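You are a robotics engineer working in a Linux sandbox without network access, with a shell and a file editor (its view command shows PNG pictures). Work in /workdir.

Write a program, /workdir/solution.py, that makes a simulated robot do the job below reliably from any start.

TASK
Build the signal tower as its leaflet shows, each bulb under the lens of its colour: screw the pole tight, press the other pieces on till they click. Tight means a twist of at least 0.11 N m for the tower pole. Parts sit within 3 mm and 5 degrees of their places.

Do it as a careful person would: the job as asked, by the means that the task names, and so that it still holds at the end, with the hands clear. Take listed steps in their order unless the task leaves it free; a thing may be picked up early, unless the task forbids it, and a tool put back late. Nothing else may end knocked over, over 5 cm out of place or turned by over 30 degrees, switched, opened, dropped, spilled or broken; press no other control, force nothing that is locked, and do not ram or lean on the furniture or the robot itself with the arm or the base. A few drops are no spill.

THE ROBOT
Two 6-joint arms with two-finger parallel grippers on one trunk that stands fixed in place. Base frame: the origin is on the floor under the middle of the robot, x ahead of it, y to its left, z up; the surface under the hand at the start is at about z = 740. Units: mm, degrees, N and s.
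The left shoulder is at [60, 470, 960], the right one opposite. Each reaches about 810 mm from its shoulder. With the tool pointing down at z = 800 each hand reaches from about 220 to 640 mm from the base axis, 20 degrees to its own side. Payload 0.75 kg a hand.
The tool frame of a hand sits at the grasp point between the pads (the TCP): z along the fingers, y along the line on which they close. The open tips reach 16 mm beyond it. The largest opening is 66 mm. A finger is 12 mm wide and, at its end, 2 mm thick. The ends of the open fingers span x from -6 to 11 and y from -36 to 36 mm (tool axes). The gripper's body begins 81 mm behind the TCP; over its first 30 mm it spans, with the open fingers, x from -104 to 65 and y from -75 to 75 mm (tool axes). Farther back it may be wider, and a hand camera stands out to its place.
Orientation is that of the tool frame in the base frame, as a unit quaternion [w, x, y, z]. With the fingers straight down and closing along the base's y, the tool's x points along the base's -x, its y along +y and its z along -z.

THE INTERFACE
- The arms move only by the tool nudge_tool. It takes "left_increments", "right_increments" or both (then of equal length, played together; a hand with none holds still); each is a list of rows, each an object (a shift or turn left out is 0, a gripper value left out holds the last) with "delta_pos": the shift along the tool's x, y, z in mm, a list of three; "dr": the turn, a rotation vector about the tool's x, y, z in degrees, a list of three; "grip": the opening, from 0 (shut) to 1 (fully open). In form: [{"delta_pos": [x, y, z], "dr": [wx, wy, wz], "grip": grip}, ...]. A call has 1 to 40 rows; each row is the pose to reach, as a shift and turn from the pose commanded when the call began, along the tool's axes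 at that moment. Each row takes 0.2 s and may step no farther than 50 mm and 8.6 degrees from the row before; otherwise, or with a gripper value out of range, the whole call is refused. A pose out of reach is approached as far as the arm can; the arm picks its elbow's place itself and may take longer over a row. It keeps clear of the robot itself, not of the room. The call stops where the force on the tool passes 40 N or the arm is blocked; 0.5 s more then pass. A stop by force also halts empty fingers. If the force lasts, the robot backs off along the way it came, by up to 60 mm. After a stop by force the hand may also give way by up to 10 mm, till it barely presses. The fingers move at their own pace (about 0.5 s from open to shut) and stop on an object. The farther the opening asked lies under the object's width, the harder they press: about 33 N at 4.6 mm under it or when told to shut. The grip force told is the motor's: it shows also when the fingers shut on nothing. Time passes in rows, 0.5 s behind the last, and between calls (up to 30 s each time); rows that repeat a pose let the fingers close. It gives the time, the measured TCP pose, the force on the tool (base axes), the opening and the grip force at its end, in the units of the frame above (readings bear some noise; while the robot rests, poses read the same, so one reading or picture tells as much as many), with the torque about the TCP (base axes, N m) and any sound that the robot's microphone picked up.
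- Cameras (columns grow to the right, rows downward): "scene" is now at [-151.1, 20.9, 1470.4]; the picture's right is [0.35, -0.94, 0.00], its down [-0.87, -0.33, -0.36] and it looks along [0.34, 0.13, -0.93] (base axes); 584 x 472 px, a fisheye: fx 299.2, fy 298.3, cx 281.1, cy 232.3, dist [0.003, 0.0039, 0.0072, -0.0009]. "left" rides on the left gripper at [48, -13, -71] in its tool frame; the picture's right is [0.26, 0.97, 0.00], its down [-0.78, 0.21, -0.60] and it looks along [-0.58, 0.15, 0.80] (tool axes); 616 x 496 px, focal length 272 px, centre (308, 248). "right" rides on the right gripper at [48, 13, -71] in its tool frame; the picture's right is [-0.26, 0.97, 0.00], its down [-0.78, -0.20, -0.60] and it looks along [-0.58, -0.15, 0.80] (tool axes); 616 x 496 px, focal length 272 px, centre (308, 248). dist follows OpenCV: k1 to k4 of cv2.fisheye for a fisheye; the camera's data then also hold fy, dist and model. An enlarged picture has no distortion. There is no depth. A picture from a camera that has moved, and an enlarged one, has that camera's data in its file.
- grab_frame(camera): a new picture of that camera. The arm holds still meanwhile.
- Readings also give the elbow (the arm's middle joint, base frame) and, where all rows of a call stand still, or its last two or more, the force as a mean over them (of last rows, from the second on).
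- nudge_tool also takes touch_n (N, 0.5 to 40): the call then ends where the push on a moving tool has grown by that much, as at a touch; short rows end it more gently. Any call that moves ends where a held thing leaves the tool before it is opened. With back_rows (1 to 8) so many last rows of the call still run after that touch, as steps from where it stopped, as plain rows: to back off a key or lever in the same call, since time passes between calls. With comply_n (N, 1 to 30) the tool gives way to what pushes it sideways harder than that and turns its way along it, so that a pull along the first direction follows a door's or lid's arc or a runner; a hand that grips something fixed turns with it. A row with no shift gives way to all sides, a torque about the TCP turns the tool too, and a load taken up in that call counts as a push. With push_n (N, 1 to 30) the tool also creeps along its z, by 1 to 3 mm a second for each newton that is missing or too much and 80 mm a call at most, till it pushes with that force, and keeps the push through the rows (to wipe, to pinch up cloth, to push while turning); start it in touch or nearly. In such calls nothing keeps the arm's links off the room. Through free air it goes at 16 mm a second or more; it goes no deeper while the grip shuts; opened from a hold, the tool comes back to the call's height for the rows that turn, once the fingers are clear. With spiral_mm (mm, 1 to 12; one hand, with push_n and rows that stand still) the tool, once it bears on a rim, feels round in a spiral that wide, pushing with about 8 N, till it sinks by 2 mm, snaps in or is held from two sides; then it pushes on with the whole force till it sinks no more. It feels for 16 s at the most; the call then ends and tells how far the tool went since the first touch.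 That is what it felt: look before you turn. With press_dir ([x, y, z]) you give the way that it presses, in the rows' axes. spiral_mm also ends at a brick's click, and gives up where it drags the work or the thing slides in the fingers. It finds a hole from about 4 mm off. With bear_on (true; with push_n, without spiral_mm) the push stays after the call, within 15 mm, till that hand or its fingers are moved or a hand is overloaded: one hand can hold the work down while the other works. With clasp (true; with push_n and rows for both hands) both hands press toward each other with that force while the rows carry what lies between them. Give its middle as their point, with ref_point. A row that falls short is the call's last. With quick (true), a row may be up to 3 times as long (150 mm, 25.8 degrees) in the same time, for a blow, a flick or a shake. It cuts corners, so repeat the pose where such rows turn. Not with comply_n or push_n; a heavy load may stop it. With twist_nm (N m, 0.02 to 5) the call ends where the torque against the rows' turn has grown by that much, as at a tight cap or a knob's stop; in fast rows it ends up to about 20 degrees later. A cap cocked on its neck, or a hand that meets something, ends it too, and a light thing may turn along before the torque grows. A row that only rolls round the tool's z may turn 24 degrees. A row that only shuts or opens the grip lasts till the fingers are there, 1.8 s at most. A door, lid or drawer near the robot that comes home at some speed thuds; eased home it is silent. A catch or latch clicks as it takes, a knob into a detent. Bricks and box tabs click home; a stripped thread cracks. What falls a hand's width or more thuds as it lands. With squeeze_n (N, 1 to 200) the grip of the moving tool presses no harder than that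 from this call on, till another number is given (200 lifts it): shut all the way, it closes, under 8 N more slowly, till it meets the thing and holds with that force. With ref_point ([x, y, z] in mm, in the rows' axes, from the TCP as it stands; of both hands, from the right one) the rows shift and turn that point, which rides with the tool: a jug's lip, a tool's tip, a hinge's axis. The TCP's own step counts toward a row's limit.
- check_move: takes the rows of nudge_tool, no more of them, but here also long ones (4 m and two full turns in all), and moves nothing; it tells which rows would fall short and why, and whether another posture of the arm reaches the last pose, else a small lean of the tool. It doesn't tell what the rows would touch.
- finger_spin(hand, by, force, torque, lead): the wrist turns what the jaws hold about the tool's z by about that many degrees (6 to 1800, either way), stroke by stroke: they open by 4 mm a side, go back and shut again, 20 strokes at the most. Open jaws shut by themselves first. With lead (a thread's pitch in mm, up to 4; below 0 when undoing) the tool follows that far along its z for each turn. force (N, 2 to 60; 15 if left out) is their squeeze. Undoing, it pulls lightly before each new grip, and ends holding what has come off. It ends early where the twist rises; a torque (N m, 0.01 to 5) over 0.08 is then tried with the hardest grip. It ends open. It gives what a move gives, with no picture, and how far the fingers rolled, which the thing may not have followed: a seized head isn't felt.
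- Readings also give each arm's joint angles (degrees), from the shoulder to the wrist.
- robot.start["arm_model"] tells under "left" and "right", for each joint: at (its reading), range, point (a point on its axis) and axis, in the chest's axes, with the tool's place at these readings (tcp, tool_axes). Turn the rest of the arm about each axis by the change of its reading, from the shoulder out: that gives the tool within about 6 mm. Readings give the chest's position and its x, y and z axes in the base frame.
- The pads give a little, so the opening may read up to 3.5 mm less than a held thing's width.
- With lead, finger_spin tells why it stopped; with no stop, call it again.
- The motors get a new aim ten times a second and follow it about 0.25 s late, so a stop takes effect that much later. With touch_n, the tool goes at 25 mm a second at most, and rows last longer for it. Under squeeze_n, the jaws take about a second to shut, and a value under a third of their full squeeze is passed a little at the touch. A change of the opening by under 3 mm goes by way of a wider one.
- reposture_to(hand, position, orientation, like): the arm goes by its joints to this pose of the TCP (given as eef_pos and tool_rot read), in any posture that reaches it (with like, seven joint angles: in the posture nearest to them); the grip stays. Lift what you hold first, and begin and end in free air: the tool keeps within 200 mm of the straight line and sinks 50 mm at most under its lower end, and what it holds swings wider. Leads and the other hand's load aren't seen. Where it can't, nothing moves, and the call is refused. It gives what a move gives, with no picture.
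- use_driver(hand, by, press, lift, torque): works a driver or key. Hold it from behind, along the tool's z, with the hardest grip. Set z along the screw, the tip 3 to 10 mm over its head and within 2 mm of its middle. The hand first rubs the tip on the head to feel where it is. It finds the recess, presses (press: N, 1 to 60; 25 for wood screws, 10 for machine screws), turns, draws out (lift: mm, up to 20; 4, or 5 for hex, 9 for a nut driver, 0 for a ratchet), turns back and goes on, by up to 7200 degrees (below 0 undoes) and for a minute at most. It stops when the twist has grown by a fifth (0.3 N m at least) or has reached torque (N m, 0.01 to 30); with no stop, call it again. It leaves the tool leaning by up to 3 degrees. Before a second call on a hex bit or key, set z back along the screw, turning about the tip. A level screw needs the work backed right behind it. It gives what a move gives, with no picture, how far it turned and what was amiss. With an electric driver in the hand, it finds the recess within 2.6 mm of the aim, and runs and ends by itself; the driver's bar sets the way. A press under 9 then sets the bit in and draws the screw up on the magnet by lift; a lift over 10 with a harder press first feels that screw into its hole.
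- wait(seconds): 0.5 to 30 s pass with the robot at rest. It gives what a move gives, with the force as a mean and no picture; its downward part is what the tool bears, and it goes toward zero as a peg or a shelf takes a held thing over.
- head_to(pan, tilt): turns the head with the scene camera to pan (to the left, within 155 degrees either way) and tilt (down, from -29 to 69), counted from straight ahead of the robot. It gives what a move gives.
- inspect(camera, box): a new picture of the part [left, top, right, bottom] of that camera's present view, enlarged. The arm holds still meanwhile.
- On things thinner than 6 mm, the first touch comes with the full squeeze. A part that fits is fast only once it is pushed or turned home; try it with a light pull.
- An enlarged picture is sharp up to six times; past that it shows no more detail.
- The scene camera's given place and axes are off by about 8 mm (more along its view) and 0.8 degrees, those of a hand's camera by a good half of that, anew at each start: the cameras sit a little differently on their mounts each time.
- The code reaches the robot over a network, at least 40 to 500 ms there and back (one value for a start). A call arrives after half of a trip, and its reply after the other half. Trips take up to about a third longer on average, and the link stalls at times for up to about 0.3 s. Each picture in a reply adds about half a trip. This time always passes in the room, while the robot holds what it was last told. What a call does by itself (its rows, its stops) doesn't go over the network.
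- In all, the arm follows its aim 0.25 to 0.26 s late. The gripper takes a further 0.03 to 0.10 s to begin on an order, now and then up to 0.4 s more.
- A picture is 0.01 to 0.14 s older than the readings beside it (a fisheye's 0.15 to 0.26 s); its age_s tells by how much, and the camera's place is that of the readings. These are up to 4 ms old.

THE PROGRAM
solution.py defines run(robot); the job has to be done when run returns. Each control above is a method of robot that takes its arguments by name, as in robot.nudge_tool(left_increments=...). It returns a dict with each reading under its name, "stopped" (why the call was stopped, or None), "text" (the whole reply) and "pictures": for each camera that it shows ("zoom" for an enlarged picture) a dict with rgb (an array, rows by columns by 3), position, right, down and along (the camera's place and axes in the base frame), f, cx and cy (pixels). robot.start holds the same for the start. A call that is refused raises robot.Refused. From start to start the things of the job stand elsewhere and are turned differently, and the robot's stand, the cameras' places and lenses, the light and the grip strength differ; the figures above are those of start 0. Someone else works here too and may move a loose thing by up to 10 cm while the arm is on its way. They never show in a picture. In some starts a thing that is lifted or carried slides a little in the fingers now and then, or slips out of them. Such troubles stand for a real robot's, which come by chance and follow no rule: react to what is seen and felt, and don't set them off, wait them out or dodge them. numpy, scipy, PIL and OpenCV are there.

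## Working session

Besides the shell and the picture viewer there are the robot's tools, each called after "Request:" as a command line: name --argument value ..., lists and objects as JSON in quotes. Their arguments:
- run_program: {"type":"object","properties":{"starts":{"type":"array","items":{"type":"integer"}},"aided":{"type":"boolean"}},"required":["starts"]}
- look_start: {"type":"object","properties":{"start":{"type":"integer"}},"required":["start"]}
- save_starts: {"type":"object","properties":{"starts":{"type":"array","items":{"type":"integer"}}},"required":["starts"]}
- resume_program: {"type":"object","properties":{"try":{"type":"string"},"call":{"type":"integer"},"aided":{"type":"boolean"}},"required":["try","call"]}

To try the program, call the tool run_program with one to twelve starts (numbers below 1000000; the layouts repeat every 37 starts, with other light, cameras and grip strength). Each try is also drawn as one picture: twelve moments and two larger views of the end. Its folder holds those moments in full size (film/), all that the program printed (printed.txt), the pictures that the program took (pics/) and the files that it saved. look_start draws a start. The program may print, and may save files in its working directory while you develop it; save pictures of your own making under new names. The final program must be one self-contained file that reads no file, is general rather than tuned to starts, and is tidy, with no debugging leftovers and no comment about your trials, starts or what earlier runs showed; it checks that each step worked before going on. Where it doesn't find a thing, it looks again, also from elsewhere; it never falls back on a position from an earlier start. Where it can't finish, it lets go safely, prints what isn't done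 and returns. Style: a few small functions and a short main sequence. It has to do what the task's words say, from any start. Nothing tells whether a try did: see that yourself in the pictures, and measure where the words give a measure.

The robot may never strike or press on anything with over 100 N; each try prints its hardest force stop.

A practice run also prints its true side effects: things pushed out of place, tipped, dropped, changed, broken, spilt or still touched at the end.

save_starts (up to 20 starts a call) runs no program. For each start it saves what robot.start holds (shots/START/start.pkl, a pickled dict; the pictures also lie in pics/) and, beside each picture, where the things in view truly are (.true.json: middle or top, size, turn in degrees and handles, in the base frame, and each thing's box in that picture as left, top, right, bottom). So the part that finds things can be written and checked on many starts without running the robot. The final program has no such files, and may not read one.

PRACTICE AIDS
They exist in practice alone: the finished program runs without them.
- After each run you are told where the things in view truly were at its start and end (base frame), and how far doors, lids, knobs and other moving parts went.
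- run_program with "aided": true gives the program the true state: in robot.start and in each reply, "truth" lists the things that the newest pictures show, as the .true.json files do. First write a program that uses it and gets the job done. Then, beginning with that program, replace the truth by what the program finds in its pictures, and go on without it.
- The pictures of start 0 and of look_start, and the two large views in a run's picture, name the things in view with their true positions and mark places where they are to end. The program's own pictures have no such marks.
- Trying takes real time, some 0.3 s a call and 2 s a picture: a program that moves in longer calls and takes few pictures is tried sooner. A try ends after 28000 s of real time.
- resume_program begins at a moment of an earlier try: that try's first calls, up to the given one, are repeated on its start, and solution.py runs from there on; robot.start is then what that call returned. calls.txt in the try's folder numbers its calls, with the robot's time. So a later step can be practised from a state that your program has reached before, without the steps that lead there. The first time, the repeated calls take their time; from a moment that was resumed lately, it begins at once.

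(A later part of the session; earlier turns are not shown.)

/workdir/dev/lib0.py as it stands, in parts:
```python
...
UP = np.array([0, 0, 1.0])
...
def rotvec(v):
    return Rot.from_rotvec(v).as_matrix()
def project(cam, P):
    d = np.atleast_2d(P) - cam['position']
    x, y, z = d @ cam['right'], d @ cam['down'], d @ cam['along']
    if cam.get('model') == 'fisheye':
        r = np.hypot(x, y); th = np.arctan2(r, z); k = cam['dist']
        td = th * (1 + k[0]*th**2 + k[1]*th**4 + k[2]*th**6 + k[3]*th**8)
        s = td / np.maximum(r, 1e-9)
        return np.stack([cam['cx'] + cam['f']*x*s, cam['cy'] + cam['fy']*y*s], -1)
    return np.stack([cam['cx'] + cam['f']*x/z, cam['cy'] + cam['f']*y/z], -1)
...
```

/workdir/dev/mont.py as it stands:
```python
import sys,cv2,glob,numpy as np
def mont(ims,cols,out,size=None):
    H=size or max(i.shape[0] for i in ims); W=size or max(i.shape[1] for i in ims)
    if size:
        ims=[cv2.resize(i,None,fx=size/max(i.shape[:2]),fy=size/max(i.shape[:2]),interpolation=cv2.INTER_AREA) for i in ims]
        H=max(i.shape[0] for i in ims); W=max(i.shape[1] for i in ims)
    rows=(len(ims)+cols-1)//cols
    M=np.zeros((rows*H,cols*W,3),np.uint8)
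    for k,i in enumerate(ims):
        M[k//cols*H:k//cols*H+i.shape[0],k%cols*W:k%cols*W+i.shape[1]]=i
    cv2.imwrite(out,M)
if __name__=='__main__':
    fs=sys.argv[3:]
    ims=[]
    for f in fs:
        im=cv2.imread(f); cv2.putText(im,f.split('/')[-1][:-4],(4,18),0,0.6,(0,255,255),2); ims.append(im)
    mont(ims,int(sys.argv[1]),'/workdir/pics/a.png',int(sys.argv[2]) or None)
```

Request:
run_program --starts '[0,2,4,8,13,19]'

```text
start 0: the program ran to its end; ended at 23 s after 17 calls; force stops 0; side effects: none; picture: runs/007_start0/film.png
truly, at the start (base frame, mm): foot collar middle [464.0, -174.0, 747.0], turned -175.0 degrees; tower pole middle [478.0, -255.0, 772.0], turned 47.0 degrees; terminal housing middle [476.0, 74.0, 765.0], turned -47.0 degrees; green bulb middle [308.0, -198.0, 754.0], turned -117.0 degrees; green lens middle [299.0, 83.0, 767.0], turned -170.0 degrees; amber bulb middle [359.0, 260.0, 754.0], turned -138.0 degrees; amber lens middle [279.0, -32.0, 767.0], turned 15.0 degrees; red bulb middle [381.0, 139.0, 754.0], turned -112.0 degrees; red lens middle [289.0, -313.0, 767.0], turned 15.0 degrees; tower buzzer middle [433.0, -333.0, 756.0], turned 148.0 degrees; top cover middle [296.0, 224.0, 748.0], turned -97.0 degrees; tower foot middle [430.0, -75.0, 758.0], turned -90.0 degrees; clamp plate middle [680.0, 355.0, 744.0], turned 0.0 degrees; signal tower leaflet middle [690.0, -135.0, 873.0], turned -91.0 degrees
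truly, at the end (base frame, mm): foot collar middle [464.0, -174.0, 747.0], turned -175.0 degrees; tower pole middle [478.0, -255.0, 772.0], turned 47.0 degrees; terminal housing middle [476.0, 74.0, 765.0], turned -47.0 degrees; green bulb middle [308.0, -198.0, 754.0], turned -117.0 degrees; green lens middle [299.0, 83.0, 767.0], turned -170.0 degrees; amber bulb middle [359.0, 260.0, 754.0], turned -138.0 degrees; amber lens middle [279.0, -32.0, 767.0], turned 15.0 degrees; red lens middle [289.0, -313.0, 767.0], turned 15.0 degrees; tower buzzer middle [433.0, -333.0, 756.0], turned 148.0 degrees; top cover middle [296.0, 224.0, 748.0], turned -97.0 degrees
 left t 8.2 p [ 328.4  400.9 1150.2] err [-1.6  0.9  0.2] [-0.6 -0.   0.2] F [ 5.3 -2.2  4.3] T [-0.06  0.04 -0.05] w 66.2 0.0 q [ 35.7 -47.2 129.  -40.1  51.2  48.2]  
 left t 10.3 p [ 328.2  401.2 1150.1] err [-1.8  1.2  0.1] [-0.7 -0.   0.3] F [ 3.1 -3.   4.3] T [0.   0.14 0.11] w 33.0 0.1 q [ 35.7 -47.2 129.  -40.2  51.2  48.3]  
 left t 12.3 p [ 328.2  400.7 1150.9] err [-1.8  0.7  0.9] [-0.4 -0.3  0.3] F [5.5 0.  3.8] T [-0.16 -0.12 -0.2 ] w 0.2 26.1 q [ 36.  -47.2 129.1 -40.8  51.2  48.6]  
 right t 17.0 p [ 328.3 -398.9 1147.1] err [-1.7  1.1 -2.9] [ 0.4  0.5 -0. ] F [1.5 3.1 2.6] T [-0.06  0.14 -0.15] w 66.0 0.2 q [ 36.3 -46.9 129.2 -40.4  51.5  48.7]  
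 right t 19.1 p [ 328.4 -399.2 1148.3] err [-1.6  0.8 -1.7] [ 0.5  0.1 -0.1] F [3.5 3.8 4.8] T [-0.08  0.26 -0.2 ] w 32.9 0.1 q [ 36.5 -46.9 129.3 -41.   51.4  49.3]  
 right t 21.1 p [ 328.2 -399.  1148.7] err [-1.8  1.  -1.3] [ 0.2 -0.1 -0.1] F [ 3.9 -0.7  0. ] T [ 0.16 -0.1   0.21] w 0.0 25.8 q [ 36.8 -46.9 129.3 -41.5  51.6  49.4]

start 2: the program ran to its end; ended at 22 s after 17 calls; force stops 0; side effects: none; picture: runs/007_start2/film.png
truly, at the start (base frame, mm): foot collar middle [344.0, 198.0, 747.0], turned 39.0 degrees; tower pole middle [507.0, 282.0, 772.0], turned 157.0 degrees; terminal housing middle [361.0, -94.0, 765.0], turned -73.0 degrees; green bulb middle [270.0, -126.0, 754.0], turned -99.0 degrees; green lens middle [584.0, 342.0, 767.0], turned -154.0 degrees; amber bulb middle [292.0, 70.0, 754.0], turned -62.0 degrees; amber lens middle [537.0, -131.0, 767.0], turned 162.0 degrees; red bulb middle [298.0, 314.0, 754.0], turned -68.0 degrees; red lens middle [548.0, 142.0, 767.0], turned -120.0 degrees; tower buzzer middle [513.0, -33.0, 756.0], turned 98.0 degrees; top cover middle [327.0, 1.0, 748.0], turned 110.0 degrees; tower foot middle [430.0, 75.0, 758.0], turned -90.0 degrees; signal tower leaflet middle [729.0, 66.0, 873.0], turned -92.0 degrees
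truly, at the end (base frame, mm): foot collar middle [344.0, 198.0, 747.0], turned 39.0 degrees; tower pole middle [507.0, 282.0, 772.0], turned 157.0 degrees; terminal housing middle [361.0, -94.0, 765.0], turned -73.0 degrees; green lens middle [584.0, 342.0, 767.0], turned -154.0 degrees; amber lens middle [537.0, -131.0, 767.0], turned 162.0 degrees; red bulb middle [298.0, 314.0, 754.0], turned -68.0 degrees; red lens middle [548.0, 142.0, 767.0], turned -120.0 degrees; tower buzzer middle [513.0, -33.0, 756.0], turned 98.0 degrees; top cover middle [327.0, 1.0, 748.0], turned 110.0 degrees
 left t 8.0 p [ 330.1  400.3 1147.3] err [ 0.1  0.3 -2.7] [-0.3  0.4 -0. ] F [ 3.3 -4.3  4.5] T [0.   0.23 0.15] w 65.8 0.1 q [ 35.2 -46.7 129.1 -39.7  50.7  47.6]  
 left t 10.4 p [ 330.   400.3 1147.3] err [ 0.   0.3 -2.7] [-0.3  0.4 -0. ] F [ 2.7 -0.5  2.5] T [-0.02  0.06  0.01] w 32.8 0.0 q [ 35.2 -46.7 129.2 -39.7  50.7  47.6]  
 left t 12.4 p [ 330.   400.4 1147.2] err [ 0.   0.4 -2.8] [-0.3  0.4 -0. ] F [ 4.2 -1.2  2.4] T [-0.01  0.05  0.01] w 0.1 25.3 q [ 35.2 -46.8 129.2 -39.7  50.7  47.6]  
 right t 16.4 p [ 327.7 -402.  1149.1] err [-2.3 -2.  -0.9] [ 0.5  0.2 -0.2] F [2.  3.7 1.5] T [-0.08  0.09 -0.07] w 66.1 0.0 q [ 35.4 -47.3 129.2 -39.8  51.2  47.8]  
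 right t 18.4 p [ 327.6 -402.  1149. ] err [-2.4 -2.  -1. ] [ 0.5  0.2 -0.2] F [2.4 2.  1.6] T [0.   0.04 0.03] w 32.9 0.0 q [ 35.4 -47.4 129.2 -39.8  51.2  47.8]  
 right t 20.4 p [ 327.5 -402.  1149. ] err [-2.5 -2.  -1. ] [ 0.5  0.2 -0.2] F [2.6 1.4 1.9] T [0.01 0.   0.01] w 0.2 26.3 q [ 35.4 -47.4 129.2 -39.8  51.2  47.8]

start 4: the program ran to its end; ended at 22 s after 17 calls; force stops 0; side effects: none; picture: runs/007_start4/film.png
truly, at the start (base frame, mm): foot collar middle [503.0, -190.0, 747.0], turned 139.0 degrees; tower pole middle [465.0, -266.0, 772.0], turned 171.0 degrees; terminal housing middle [310.0, 13.0, 765.0], turned 134.0 degrees; green bulb middle [345.0, -59.0, 754.0], turned -90.0 degrees; green lens middle [480.0, 89.0, 767.0], turned -146.0 degrees; amber bulb middle [300.0, -230.0, 754.0], turned -78.0 degrees; amber lens middle [301.0, -296.0, 767.0], turned 101.0 degrees; red bulb middle [468.0, 155.0, 754.0], turned -175.0 degrees; red lens middle [403.0, -194.0, 767.0], turned 180.0 degrees; tower buzzer middle [302.0, -139.0, 756.0], turned -91.0 degrees; top cover middle [338.0, 143.0, 748.0], turned -36.0 degrees; tower foot middle [430.0, -75.0, 758.0], turned -90.0 degrees; signal tower leaflet middle [712.0, -121.0, 873.0], turned -91.0 degrees
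truly, at the end (base frame, mm): foot collar middle [503.0, -190.0, 747.0], turned 139.0 degrees; tower pole middle [465.0, -266.0, 772.0], turned 171.0 degrees; terminal housing middle [310.0, 13.0, 765.0], turned 134.0 degrees; green lens middle [480.0, 89.0, 767.0], turned -146.0 degrees; amber lens middle [301.0, -296.0, 767.0], turned 101.0 degrees; red lens middle [403.0, -194.0, 767.0], turned 180.0 degrees; tower buzzer middle [302.0, -139.0, 756.0], turned -91.0 degrees; top cover middle [338.0, 143.0, 748.0], turned -36.0 degrees
 left t 8.0 p [ 328.3  401.1 1149.2] err [-1.7  1.1 -0.8] [-0.4  0.4  0.2] F [ 4.4 -3.7  2.2] T [ 0.01 -0.04 -0.02] w 65.6 0.1 q [ 35.6 -47.  129.  -40.   51.4  47.9]  
 left t 9.9 p [ 328.2  401.1 1149.2] err [-1.8  1.1 -0.8] [-0.4  0.3  0.2] F [ 3.3 -1.7  1.9] T [-0.05  0.05 -0.02] w 33.0 0.0 q [ 35.6 -47.  129.  -40.   51.4  47.9]  
 left t 11.8 p [ 328.2  401.2 1149.2] err [-1.8  1.2 -0.8] [-0.4  0.3  0.2] F [ 4.2 -1.6  1.6] T [-0.04  0.01 -0.02] w 0.1 20.3 q [ 35.6 -47.  129.  -40.   51.4  47.9]  
 right t 15.3 p [ 329.7 -400.7 1148.2] err [-0.3 -0.7 -1.8] [ 0.6  0.2 -0.1] F [2.6 2.8 3. ] T [ 0.    0.14 -0.11] w 65.9 0.0 q [ 35.1 -46.9 129.2 -39.6  50.6  47.6]  
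 right t 17.2 p [ 329.5 -401.  1148.8] err [-0.5 -1.  -1.2] [ 0.3 -0.   0. ] F [ 2.6 -0.1  0.7] T [ 0.14 -0.11  0.2 ] w 32.7 0.1 q [ 35.3 -46.9 129.2 -40.1  50.7  47.8]  
 right t 19.2 p [ 329.4 -401.1 1148.6] err [-0.6 -1.1 -1.4] [ 0.3 -0.  -0.1] F [4.  2.  4.2] T [ 0.02  0.19 -0.13] w 0.3 20.1 q [ 35.4 -47.  129.2 -40.1  50.7  47.9]

start 8: the program ran to its end; ended at 22 s after 17 calls; force stops 0; side effects: none; picture: runs/007_start8/film.png
truly, at the start (base frame, mm): foot collar middle [376.0, -42.0, 747.0], turned -27.0 degrees; tower pole middle [610.0, -221.0, 772.0], turned -47.0 degrees; terminal housing middle [526.0, 147.0, 765.0], turned -152.0 degrees; green bulb middle [317.0, -329.0, 754.0], turned 35.0 degrees; green lens middle [444.0, 59.0, 767.0], turned -8.0 degrees; amber bulb middle [278.0, -113.0, 754.0], turned 77.0 degrees; amber lens middle [333.0, -229.0, 767.0], turned 13.0 degrees; red bulb middle [532.0, 3.0, 754.0], turned -59.0 degrees; red lens middle [571.0, -294.0, 767.0], turned -98.0 degrees; tower buzzer middle [445.0, -283.0, 756.0], turned -161.0 degrees; top cover middle [441.0, 255.0, 748.0], turned 46.0 degrees; tower foot middle [480.0, -125.0, 758.0], turned -90.0 degrees
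truly, at the end (base frame, mm): foot collar middle [376.0, -42.0, 747.0], turned -27.0 degrees; tower pole middle [610.0, -221.0, 772.0], turned -47.0 degrees; terminal housing middle [526.0, 147.0, 765.0], turned -152.0 degrees; green bulb middle [317.0, -329.0, 754.0], turned 35.0 degrees; green lens middle [444.0, 59.0, 767.0], turned -8.0 degrees; amber bulb middle [278.0, -113.0, 754.0], turned 77.0 degrees; amber lens middle [333.0, -229.0, 767.0], turned 13.0 degrees; red lens middle [571.0, -294.0, 767.0], turned -98.0 degrees; tower buzzer middle [445.0, -283.0, 756.0], turned -161.0 degrees; top cover middle [441.0, 255.0, 748.0], turned 46.0 degrees
 left t 7.8 p [ 330.5  400.5 1149.5] err [ 0.5  0.5 -0.5] [-0.5  0.1 -0. ] F [ 2.8 -4.7  3.5] T [0.09 0.16 0.15] w 66.0 0.1 q [ 35.1 -46.7 128.9 -39.7  50.7  47.6]  
 left t 9.9 p [ 330.5  400.8 1149.3] err [ 0.5  0.8 -0.7] [-0.5  0.1  0.1] F [ 3.6 -3.   4.1] T [0.   0.18 0.08] w 33.0 0.1 q [ 35.1 -46.8 128.9 -39.8  50.7  47.7]  
 left t 12.0 p [ 330.6  401.  1149.1] err [ 0.6  1.  -0.9] [-0.6  0.1  0.1] F [ 2.7 -2.8  4. ] T [0.04 0.14 0.1 ] w 0.0 26.3 q [ 35.1 -46.8 129.  -39.9  50.7  47.8]  
 right t 15.8 p [ 327.1 -399.3 1147.7] err [-2.9  0.7 -2.3] [ 0.4  0.2 -0.2] F [2.2 3.1 2.9] T [-0.01  0.2  -0.12] w 66.2 0.0 q [ 36.9 -47.1 129.4 -41.2  51.9  49.5]  
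 right t 17.9 p [ 326.8 -399.7 1147.4] err [-3.2  0.3 -2.6] [ 0.4  0.3 -0.3] F [3.3 4.3 2.8] T [-0.14  0.1  -0.18] w 32.8 0.1 q [ 36.7 -47.1 129.4 -41.1  51.9  49.4]  
 right t 20.1 p [ 326.8 -399.8 1147.7] err [-3.2  0.2 -2.3] [ 0.4  0.2 -0.3] F [ 2.4  0.3 -1.8] T [ 0.06 -0.12  0.11] w 0.0 26.1 q [ 36.7 -47.2 129.4 -41.1  51.9  49.4]

start 13: the program ran to its end; ended at 25 s after 17 calls; force stops 0; side effects: none; picture: runs/007_start13/film.png
truly, at the start (base frame, mm): foot collar middle [413.0, -33.0, 747.0], turned -80.0 degrees; tower pole middle [444.0, 95.0, 772.0], turned 65.0 degrees; terminal housing middle [479.0, 216.0, 765.0], turned 133.0 degrees; green bulb middle [655.0, -84.0, 754.0], turned -61.0 degrees; green lens middle [525.0, 317.0, 767.0], turned 68.0 degrees; amber bulb middle [401.0, 40.0, 754.0], turned 33.0 degrees; amber lens middle [498.0, -167.0, 767.0], turned -38.0 degrees; red lens middle [388.0, -147.0, 767.0], turned -81.0 degrees; tower buzzer middle [546.0, -84.0, 756.0], turned 164.0 degrees; top cover middle [570.0, 205.0, 748.0], turned 151.0 degrees; tower foot middle [530.0, 25.0, 758.0], turned -90.0 degrees
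truly, at the end (base frame, mm): foot collar middle [413.0, -33.0, 747.0], turned -80.0 degrees; tower pole middle [444.0, 95.0, 772.0], turned 65.0 degrees; terminal housing middle [479.0, 216.0, 765.0], turned 133.0 degrees; green lens middle [525.0, 317.0, 767.0], turned 68.0 degrees; amber lens middle [498.0, -167.0, 767.0], turned -38.0 degrees; red lens middle [388.0, -147.0, 767.0], turned -81.0 degrees; tower buzzer middle [546.0, -84.0, 756.0], turned 164.0 degrees; top cover middle [570.0, 205.0, 748.0], turned 151.0 degrees
 left t 8.8 p [ 329.1  398.5 1150.9] err [-0.9 -1.5  0.9] [-0.2  0.2  0.1] F [ 2.8 -3.6  3.7] T [0.06 0.13 0.16] w 65.7 0.0 q [ 36.6 -46.6 128.6 -41.   51.9  48.9]  
 left t 11.2 p [ 329.1  398.6 1150.7] err [-0.9 -1.4  0.7] [-0.4  0.1  0.2] F [ 3.7 -1.5  4.7] T [-0.01  0.2   0.11] w 33.3 0.1 q [ 36.6 -46.6 128.7 -41.   51.9  49.1]  
 left t 13.6 p [ 329.2  398.6 1150.8] err [-0.8 -1.4  0.8] [-0.2 -0.1  0. ] F [ 3.7 -1.6  3.8] T [0.   0.14 0.08] w 0.0 25.3 q [ 36.6 -46.7 128.7 -41.1  51.7  48.9]  
 right t 17.8 p [ 328.5 -402.6 1148.3] err [-1.5 -2.6 -1.7] [ 0.6  0.3 -0.2] F [2.4 3.4 1.6] T [-0.08  0.06 -0.08] w 65.8 0.1 q [ 34.9 -47.3 129.3 -39.4  50.7  47.4]  
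 right t 20.2 p [ 328.4 -402.7 1148.3] err [-1.6 -2.7 -1.7] [ 0.6  0.2 -0.2] F [3.8 1.6 1.7] T [-0.05 -0.02  0.01] w 32.8 0.1 q [ 34.9 -47.4 129.4 -39.4  50.7  47.4]  
 right t 22.6 p [ 328.3 -402.7 1148.2] err [-1.7 -2.7 -1.8] [ 0.8  0.2 -0.2] F [3.8 2.  2.2] T [ 0.    0.05 -0.02] w 0.0 25.7 q [ 34.9 -47.4 129.4 -39.4  50.7  47.4]

start 19: the program ran to its end; ended at 20 s after 17 calls; force stops 0; side effects: none; picture: runs/007_start19/film.png
truly, at the start (base frame, mm): foot collar middle [545.0, 247.0, 747.0], turned 121.0 degrees; tower pole middle [601.0, -295.0, 772.0], turned -76.0 degrees; terminal housing middle [451.0, 30.0, 765.0], turned -80.0 degrees; green bulb middle [416.0, -157.0, 754.0], turned 119.0 degrees; green lens middle [356.0, 225.0, 767.0], turned -85.0 degrees; amber bulb middle [326.0, 129.0, 754.0], turned -149.0 degrees; amber lens middle [347.0, -75.0, 767.0], turned 153.0 degrees; red bulb middle [586.0, -117.0, 754.0], turned -51.0 degrees; red lens middle [350.0, -301.0, 767.0], turned 2.0 degrees; tower buzzer middle [559.0, -204.0, 756.0], turned 98.0 degrees; top cover middle [579.0, -15.0, 748.0], turned -83.0 degrees; tower foot middle [480.0, -75.0, 758.0], turned -90.0 degrees; signal tower leaflet middle [752.0, -64.0, 873.0], turned -89.0 degrees
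truly, at the end (base frame, mm): foot collar middle [545.0, 247.0, 747.0], turned 121.0 degrees; tower pole middle [601.0, -295.0, 772.0], turned -76.0 degrees; terminal housing middle [451.0, 30.0, 765.0], turned -80.0 degrees; green lens middle [356.0, 225.0, 767.0], turned -85.0 degrees; amber lens middle [347.0, -75.0, 767.0], turned 153.0 degrees; red lens middle [350.0, -301.0, 767.0], turned 2.0 degrees; tower buzzer middle [559.0, -204.0, 756.0], turned 98.0 degrees; top cover middle [579.0, -15.0, 748.0], turned -83.0 degrees
 left t 7.8 p [ 328.8  398.4 1149.9] err [-1.2 -1.6 -0.1] [-0.3  0.3 -0.2] F [ 3.  -4.2  4.1] T [0.   0.2  0.08] w 66.1 0.2 q [ 36.3 -46.7 128.7 -40.3  51.6  48.2]  
 left t 9.6 p [ 328.8  398.5 1149.8] err [-1.2 -1.5 -0.2] [-0.4  0.3 -0.1] F [ 3.3 -1.9  4. ] T [-0.03  0.15  0.05] w 32.9 0.0 q [ 36.3 -46.8 128.8 -40.4  51.6  48.4]  
 left t 11.5 p [ 328.5  398.6 1149.6] err [-1.5 -1.4 -0.4] [-0.4  0.3  0. ] F [ 3.4 -2.5  4.1] T [0.02 0.15 0.09] w 0.0 23.3 q [ 36.3 -46.8 128.8 -40.4  51.6  48.6]  
 right t 14.9 p [ 328.1 -401.  1147.8] err [-1.9 -1.  -2.2] [ 0.5  0.3 -0.2] F [2.5 4.2 2.3] T [-0.13  0.07 -0.13] w 66.2 0.2 q [ 35.7 -47.1 129.2 -40.1  51.3  48.4]  
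 right t 16.8 p [ 328.8 -401.3 1148.4] err [-1.2 -1.3 -1.6] [0.5 0.1 0. ] F [6.5 3.3 4.2] T [0.03 0.09 0.05] w 32.9 0.0 q [ 35.3 -47.1 129.3 -39.9  50.8  47.8]  
 right t 18.6 p [ 328.5 -400.9 1148.3] err [-1.5 -0.9 -1.7] [0.5 0.1 0. ] F [5.9 1.1 3.1] T [ 0.2  -0.12  0.16] w 0.0 23.3 q [ 35.5 -47.2 129.3 -40.   50.8  48. ]
```

```bash
cd /workdir; python3 - <<'EOF'
import pickle,sys,cv2,numpy as np
sys.path.insert(0,'dev')
from mont import mont
L=pickle.load(open('runs/007_start8/log.pkl','rb'))
ims=[(255*(l['pic']['rgb'][...,::-1]/255.)**0.55).astype(np.uint8) for l in L]
for im in ims:
    for x in range(0,616,100): cv2.line(im,(x,0),(x,8),(0,0,255)); 
    for y in range(0,496,100): cv2.line(im,(0,y),(8,y),(0,0,255))
mont(ims,3,'pics/a.png')
EOF
```

```text
(no output)
```

View /workdir/pics/a.png

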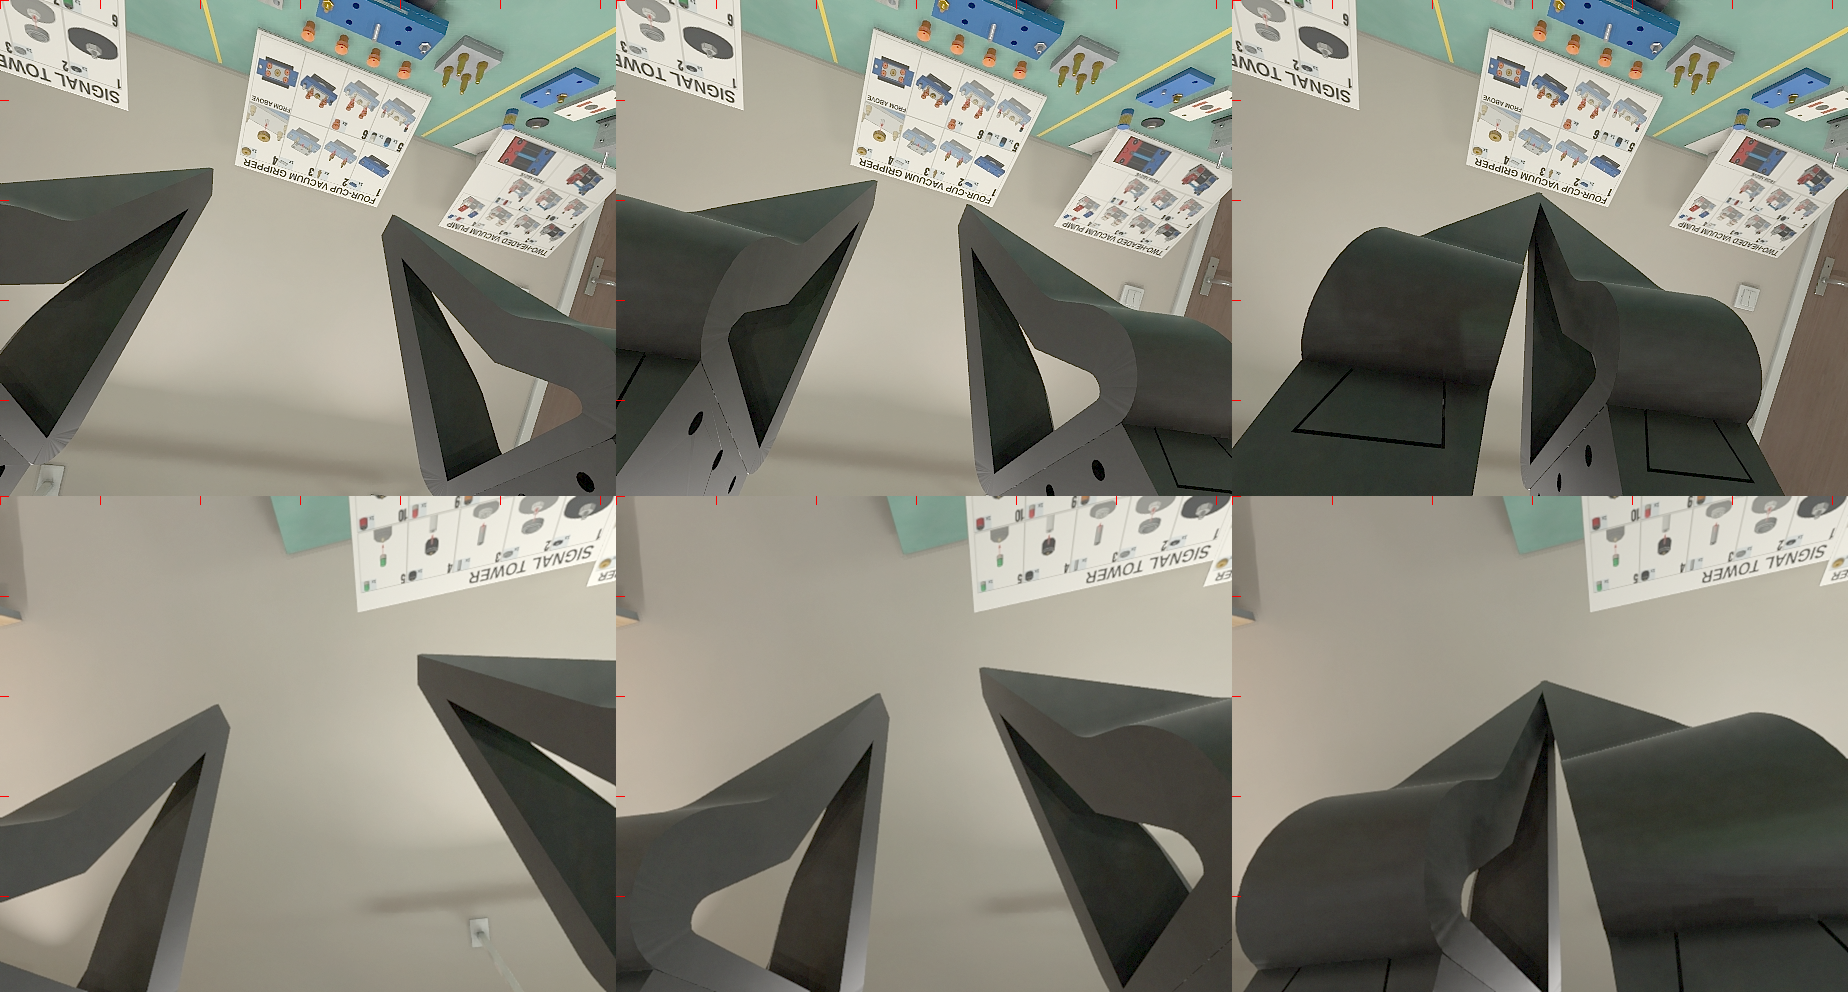

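```bash
cd /workdir; cat > dev/vis0.py <<'EOF'
def unit(v):
    return v / np.linalg.norm(v, axis=-1, keepdims=True)

class View:
    def __init__(self, pic):
        self.rgb, self.eye = pic['rgb'], np.array(pic['position'], float)
        self.axes = Rot.from_matrix(np.column_stack([pic['right'], pic['down'], pic['along']])).as_matrix()
        self.f, self.centre = pic['f'], np.array([pic['cx'], pic['cy']])
        smooth = cv2.GaussianBlur(self.rgb.astype(np.float32), (0, 0), 0.9)
        level = np.sqrt(cv2.GaussianBlur(smooth.mean(2), (0, 0), 3) / 100 + 0.1)[..., None]
        self.gx = cv2.Sobel(smooth, -1, 1, 0) / (8 * level)
        self.gy = cv2.Sobel(smooth, -1, 0, 1) / (8 * level)
    def pixels(self, P):
        d = (P - self.eye) @ self.axes
        return self.centre + self.f * d[..., :2] / np.maximum(d[..., 2:], 1.0)
    def inside(self, uv, rim=3):
        return np.all((uv > rim) & (uv < np.array(self.rgb.shape[1::-1]) - 1 - rim), axis=-1)
    def normals(self, P, T):
        uv = self.pixels(P); t = unit(self.pixels(P + 0.05 * T) - uv + 1e-12)
        return uv, np.stack([-t[:, 1], t[:, 0]], 1)
    def strength(self, uv, n, steps):
        at = (uv[:, None] + n[:, None] * steps[None, :, None]).astype(np.float32)
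        gx, gy = (cv2.remap(g, at, None, cv2.INTER_LINEAR) for g in (self.gx, self.gy))
        nx, ny = n[:, 0, None, None], n[:, 1, None, None]
        across = np.linalg.norm(gx * nx + gy * ny, axis=2); along = np.linalg.norm(gy * nx - gx * ny, axis=2)
        return np.maximum(across - along, 0)
    def edges(self, uv, n, reach):
        """offset of the best edge across each point, and its strength"""
        steps = np.arange(-np.ceil(2.5 * reach + 1), np.ceil(2.5 * reach + 1) + 0.1, 0.5)
        g = self.strength(uv, n, steps)
        a, b, c = g[:, :-2], g[:, 1:-1], g[:, 2:]
        worth = np.where((b >= a) & (b > c), b / (b + 4), 0)
        k = np.argmax(worth * np.exp(-0.5 * (steps[1:-1] / reach) ** 2), axis=1); i = np.arange(len(uv))
        a, b, c = a[i, k], b[i, k], c[i, k]
        return steps[1:-1][k] + 0.25 * np.clip((a - c) / np.minimum(a - 2 * b + c, -1e-6), -1, 1), worth[i, k]

def across(axis, towards):
    u = towards - axis * (towards @ axis); u = unit(u + 1e-9)
    return u, np.cross(axis, u)

def blocked(shape, base, axis, P, eye):
    """which points lie hidden behind this body"""
    ray = P[:, None] + unit(eye - P)[:, None] * np.geomspace(0.7, 130, 44)[None, :, None] - base
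    z = ray @ axis; r = np.sqrt(np.maximum((ray ** 2).sum(2) - z ** 2, 0))
    prof = np.array(shape['profile'], float)
    solid = (z > prof[0, 1] + 0.1) & (z < prof[-1, 1] - 0.1) & (r < np.interp(z + 0.0, prof[:, 1], prof[:, 0]) - 0.12) & (r > shape.get('bore', -1) + 0.1)
    return solid.any(1)

def outline(shape, base, axis, eye, step=1.5):
    u, v = across(axis, eye - base); h, rho = (eye - base) @ axis, (eye - base) @ u
    P, T = [], []
    for r, z in shape['rings']:
        t = np.linspace(0, 2 * np.pi, int(max(8, 2 * np.pi * r / step)), endpoint=False)[:, None]
        P.append(base + z * axis + r * (np.cos(t) * u + np.sin(t) * v)); T.append(np.cos(t) * v - np.sin(t) * u)
    prof = shape['profile']
    for (r0, z0), (r1, z1) in zip(prof, prof[1:]):
        if z1 - z0 < 1.5: continue
        c = (r0 + (r1 - r0) / (z1 - z0) * (h - z0)) / rho
        if abs(c) >= 1: continue
        n = int(max(1, (z1 - z0) / step)); s = ((np.arange(n) + 0.5) / n)[:, None]
        for side in (1, -1):
            out = c * u + side * np.sqrt(1 - c * c) * v; d = (z1 - z0) * axis + (r1 - r0) * out
            P.append(base + z0 * axis + r0 * out + s * d); T.append(np.tile(unit(d), (n, 1)))
    P, T = np.vstack(P), np.vstack(T)
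    keep = ~blocked(shape, base, axis, P, eye)
    return P[keep], T[keep]

def fit(view, shape, base, axis, shift_sd=10, tilt_sd=4, reaches=(4, 3, 2, 1.5, 1, 1, 1), step=1.5, prior=None):
    base0, axis0 = prior or (base, axis)
    mid = shape['profile'][-1][1] / 2
    for reach in reaches:
        P, T = outline(shape, base, axis, view.eye, step)
        uv, n = view.normals(P, T); ok = view.inside(uv); P, uv, n = P[ok], uv[ok], n[ok]
        d, w = view.edges(uv, n, reach)
        u, v = across(axis, view.eye - base); arm = P - (base + mid * axis)
        moves = [np.broadcast_to(e, P.shape) for e in np.eye(3)] + [np.cross(e, arm) * np.radians(1) for e in (u, v)]
        J = np.stack([((view.pixels(P + 0.01 * m) - uv) * n).sum(1) / 0.01 for m in moves], 1)
        off = np.degrees(np.cross(axis, axis0))
        pull = np.r_[base0 + mid * axis0 - base - mid * axis, off @ u, off @ v]
        stiff = np.diag(1 / np.r_[[shift_sd] * 3, [tilt_sd] * 2] ** 2)
        x = np.zeros(5)
        for _ in range(4):
            ww = 0.15 * w / (1 + ((d - J @ x) / (0.7 * reach)) ** 2) ** 2 / reach ** 2
            H = J.T @ (J * ww[:, None]) + stiff
            x = np.linalg.solve(H, J.T @ (ww * d) + stiff @ pull)
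        centre = base + mid * axis + x[:3]
        axis = rotvec(np.radians(x[3] * u + x[4] * v)) @ axis; base = centre - mid * axis
    return base, axis, np.mean(w * np.exp(-0.5 * (d / 1.0) ** 2)), np.sqrt(np.diag(np.linalg.inv(H)))

def draw(view, items, scale=1, gamma=0.7):
    im = (255 * (view.rgb[..., ::-1] / 255.) ** gamma).astype(np.uint8)
    im = cv2.resize(im, None, fx=scale, fy=scale, interpolation=cv2.INTER_CUBIC)
    for P, col in items:
        for u, v in (view.pixels(P) + 0.5) * scale - 0.5:
            if abs(u) < 5000 and abs(v) < 5000: cv2.circle(im, (int(u * 16), int(v * 16)), 10, col, -1, cv2.LINE_AA, 4)
    return im
EOF
cat > dev/c1.py <<'EOF'
import sys; sys.path.insert(0,'dev')
from mont import mont
exec(open('dev/lib0.py').read()); exec(open('dev/vis0.py').read())
from scipy.optimize import least_squares
L=pickle.load(open('runs/006_start0/log.pkl','rb'))
T={t['name']:np.array(t['centre']) for t in json.load(open('shots/0/pics/000_scene.true.json'))['things']}
def shapes(k,p):
    if k=='foot':
        h,c,st,sr=p
        return dict(profile=[(50,0),(50,h-c),(50-c,h),(13,h+.01),(13,h+9),(sr,h+9.01),(sr,st)],rings=[(50,0),(50-c*.3,h-c*.3),(sr-.7,st)],ns=1)
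    if k=='collar':
        h,r,b,H=p
        return dict(profile=[(28,0),(28,h),(r,H)],rings=[(28,0),(28,h),(r,H),(b,H),(b,0)],bore=b)
    if k=='pole':
        b,c,H=p
        return dict(profile=[(12.5,0),(12.5,H-c),(12.5-c,H)],rings=[(12.5,0),(12.5,H-c),(12.5-c,H),(b,H)])
    if k=='housing':
        h,r,s,pr,H,c=p
        return dict(profile=[(25,0),(25,h),(r,h+.01),(r,s-c),(r-c,s),(pr,s+.01),(pr,H)],rings=[(25,0),(25,h),(r,h),(r-c,s),(pr-.4,H)])
    if k=='lens':
        h,r,s,pr,H,c,b=p
        return dict(profile=[(25,0),(25,h),(r,h+.01),(r,s-c),(r-c,s),(pr,s+.01),(pr,H)],rings=[(25,0),(25,b),(25,h),(r,h),(r-c,s),(pr-.4,H)])
    if k=='buzzer':
        h,r,s,c=p
        return dict(profile=[(25,0),(25,h),(r,h+.01),(r,s-c),(r-c,s)],rings=[(25,0),(25,h),(r,h),(r-c*.5,s-c*.2)])
    if k=='cover':
        h,=p
        return dict(profile=[(25,0),(25,h),(18,14),(1,16)],rings=[(25,0),(25,h)])
    if k=='bulb':
        h,r,g=p
        return dict(profile=[(9,0),(9,h),(r,h+.01),(r,g),(r-1.5,g+2.5),(3,28)],rings=[(9,0),(9,h),(r,h),(r,g)])
P0=dict(foot=[11,1.5,36,6],collar=[10,23,16,15],pole=[6.5,.7,64],housing=[38,21,43,3.3,51,1],lens=[42,21,47,3.3,55,1,39],buzzer=[27,21,32,1],cover=[11],bulb=[10,8.4,23])
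if __name__=='__main__':
    ims=[]
    for i,k,n in [(1,'foot','tower foot'),(2,'collar','foot collar'),(3,'pole','tower pole'),(4,'housing','terminal housing'),(5,'bulb','green bulb'),(6,'lens','amber lens'),(7,'buzzer','tower buzzer'),(8,'cover','top cover')]:
        V=View(L[i]['pic']); S=shapes(k,P0[k]); b=np.r_[T[n][:2],740.]
        best=None
        for dx in range(-24,25,4):
            for dy in range(-24,25,4):
                P,Tn=outline(S,b,UP,V.eye,2); uv,nn=V.normals(P+[dx,dy,0],Tn); d,w=V.edges(uv,nn,3)
                sc=(w*np.exp(-.5*(d/3)**2)).mean()
                if best is None or sc>best[0]: best=(sc,dx,dy)
        b1,a,sc,sd=fit(V,S,b+[best[1],best[2],0],UP,3,0.3)
        print(k,(b1-b).round(1),round(sc,2),V.f)
        im=draw(V,[(outline(S,b1,a,V.eye,2.5)[0],(0,0,255))],2)
        u,v=(V.pixels(b1+UP*20)*2).astype(int); s=270 if k=='foot' else 180
        ims.append(im[v-s:v+s,u-s:u+s])
    mont(ims,4,'pics/a.png',450)
EOF
python3 dev/c1.py
```

```text
foot [15.7  6.7  0.5] 0.41 2178.6
collar [15.8  5.   0.3] 0.28 2178.6
pole [15.4  4.2 -0.1] 0.51 2178.6
housing [15.5  8.4  0.2] 0.41 2178.6
bulb [12.9  5.1  0.2] 0.34 2178.6
lens [11.8  7.2 -1.1] 0.49 2178.6
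buzzer [12.2  3.9  0.8] 0.52 2178.6
cover [11.2  9.6  1.1] 0.58 2178.6
```

View /workdir/pics/a.png

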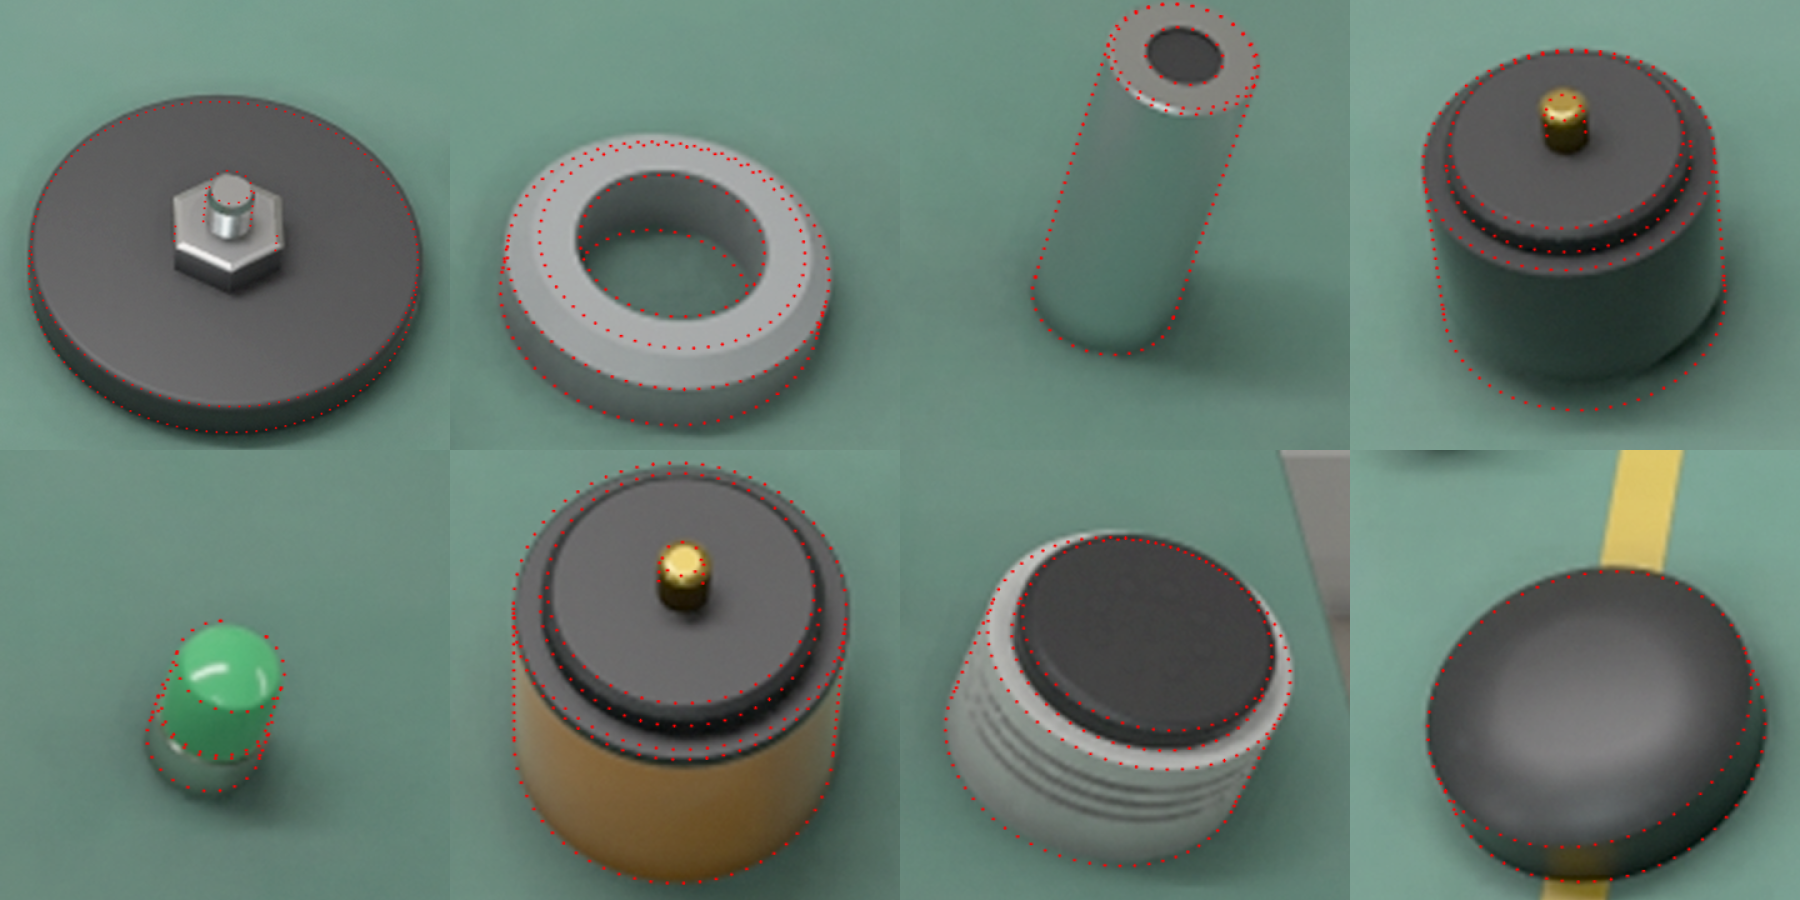

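```bash
cd /workdir; cat > dev/c2.py <<'EOF'
import sys,glob; sys.path.insert(0,'dev')
from mont import mont
exec(open('dev/lib0.py').read()); exec(open('dev/vis0.py').read())
from scipy.optimize import least_squares
data=[]
for d in sorted(glob.glob('runs/007_start*')):
    L=pickle.load(open(d+'/log.pkl','rb'))
    for h in ('left','right'):
        vs=[]
        for l in L:
            if l['cam']==h and l['tag']!='g0.0':
                V=View(l['pic']); s=1 if h=='right' else -1
                V.eye=np.array([48,12.8*s,-71.]); al=unit(np.array([-.577,-.153*s,.802])); ri=unit(np.array([-.256*s,.967,0])); ri=unit(ri-al*(ri@al))
                V.axes=np.column_stack([ri,np.cross(al,ri),al]); V.eye0,V.axes0=V.eye.copy(),V.axes.copy()
                vs.append((V,l['arms'][h]['w']))
        data.append((d,h,vs))
def ray(V,uv): return V.axes@np.r_[(np.array(uv)-V.centre)/V.f,1]
def onplane(V,uv,y): r=ray(V,uv); return V.eye+r*(y-V.eye[1])/r[1]
d,h,vs=[x for x in data if x[0].endswith('start8') and x[1]=='left'][0]
V,w=vs[0]
for uv,y in [((213,169),-33),((212,195),-33),((0,183),-35),((78,428),-33),((392,214),33),((382,234),33),((500,288),35),((420,465),33),((188,209),-33),((48,437),-33),((402,258),33),((448,480),33)]:
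    print(uv,onplane(V,uv,y).round(1))
def segs(g,w,side):
    y=w/2
    A=np.array([g[0],side*(y+g[1]),g[2]]); B=np.array([g[3],side*y,g[4]]); C=np.array([g[5],side*(y+g[6]),-15]); D=np.array([g[7],side*y,-30])
    return [(A,C,24),(A,B,8),(B,D,30)]
def pts(g,w):
    P,T=[],[]
    for side in (1,-1):
        for a,b,n in segs(g,w,side):
            s=np.linspace(.12,.9,n)[:,None]; P.append(a+s*(b-a)); T.append(np.tile(unit(b-a),(n,1)))
    return np.vstack(P),np.vstack(T)
g=np.array([6,1,16,-6,16,20,5,-15.])
def setcam(vs,c):
    for V,w in vs: V.eye=V.eye0+c[:3]; V.axes=rotvec(np.radians(c[3:]))@V.axes0
cams=np.zeros((len(data),6))
def coarse(vs,g):
    best=None
    G=np.stack(np.meshgrid(*[np.arange(-9,9.1,1.5)]*3),-1).reshape(-1,3)
    sc=np.zeros(len(G))
    for V,w in vs:
        V.eye,V.axes=V.eye0,V.axes0
        P,T=pts(g,w); uv,n=V.normals(P,T)
        gray=cv2.GaussianBlur(V.rgb.astype(np.float32).mean(2),(0,0),3)
        q=V.pixels(P[None]-G[:,None]).astype(np.float32)
        a=cv2.remap(gray,(q+4*n).astype(np.float32),None,1,borderMode=cv2.BORDER_REPLICATE); b=cv2.remap(gray,(q-4*n).astype(np.float32),None,1,borderMode=cv2.BORDER_REPLICATE)
        sc+=np.minimum(np.abs(a-b),60).mean(1)
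    return G[sc.argmax()]
for i,(d,h,vs) in enumerate(data): cams[i,:3]=coarse(vs,g)
for reach in (8,6,4,3,2,1.5,1):
    obs=[]
    for i,(d,h,vs) in enumerate(data):
        setcam(vs,cams[i])
        for V,w in vs:
            P,T=pts(g,w); uv,n=V.normals(P,T); dd,ww=V.edges(uv,n,reach); ww=ww**3*V.inside(uv,8)
            obs.append((i,V,w,uv+dd[:,None]*n,n,ww))
    def res(x):
        g=x[:8]; c=x[8:].reshape(-1,6); r=[(c/[3,3,3,.5,.5,.5]).ravel()]
        for i,V,w,tgt,n,ww in obs:
            setcam([(V,w)],c[i]); r.append(((V.pixels(pts(g,w)[0])-tgt)*n).sum(1)*ww/reach)
        return np.concatenate(r)
    s=least_squares(res,np.r_[g,cams.ravel()],loss='soft_l1',max_nfev=6); g=s.x[:8]; cams=s.x[8:].reshape(-1,6)
    print(reach,g.round(2),np.sqrt(np.mean(s.fun**2)).round(3))
print(cams.round(1)); print(cams.mean(0).round(1))
ims=[]
for i in (0,5,9):
    d,h,vs=data[i]; setcam(vs,cams[i])
    for V,w in vs: ims.append(draw(V,[(pts(g,w)[0],(0,0,255))])[100:420])
mont(ims,2,'pics/a.png')
EOF
python3 dev/c2.py
```

```text
(213, 169) [ 11.4 -33.    9.9]
(212, 195) [  2.2 -33.   10.5]
(0, 183) [ 32.7 -35.  -49.8]
(78, 428) [ -2.  -33.  -55.4]
(392, 214) [ 4.8 33.  23.4]
(382, 234) [-4.9 33.  23.2]
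(500, 288) [ 19.8  35.  -31.5]
(420, 465) [-21.9  33.  -50.1]
(188, 209) [  9.3 -33.  -11.7]
(48, 437) [  4.2 -33.  -58.5]
(402, 258) [ 0.1 33.   1.3]
(448, 480) [-13.4  33.  -54.7]
8 [11.29 -1.32 11.87  0.   13.01 17.81 14.12 -6.77] 0.289
6 [11.74 -1.28 12.34 -0.21 15.03 16.13 13.28 -7.23] 0.281
4 [10.93 -0.64 14.61 -0.24 15.9  16.52 12.92 -7.36] 0.387
3 [10.74 -0.49 14.65 -0.2  15.78 16.4  12.92 -7.45] 0.467
2 [10.58 -0.37 14.39 -0.18 15.21 16.17 13.04 -7.53] 0.526
1.5 [10.41 -0.27 15.2  -0.24 15.79 16.21 13.29 -7.72] 0.597
1 [10.18 -0.19 16.16 -0.48 16.58 16.13 13.84 -7.88] 0.754
[[ 4.   2.7 -0.9  1.  -0.3  0.4]
 [-6.8  1.  -0.5 -1.2  0.2 -0.4]
 [ 6.2  2.3 -5.5  1.1  0.4  0.7]
 [-3.4  1.   1.6 -1.4 -0.2 -0.5]
 [-0.5  7.   2.8  1.3  0.1  0.2]
 [-5.  -1.2  5.9 -0.7  0.3 -0.2]
 [ 0.8  3.1  4.3  1.3 -0.2  0.6]
 [-0.  -2.2 -0.5 -0.9 -0.  -0.3]
 [ 0.   0.6  4.1  1.2 -0.2  0.9]
 [ 5.  -2.  -6.4 -0.5 -0.1  0.1]
 [ 2.4  5.5 -2.7  1.8 -0.1  0.2]
 [-3.7 -4.8  4.4  0.   0.3 -0.1]]
[-0.1  1.1  0.5  0.3  0.   0.1]
```

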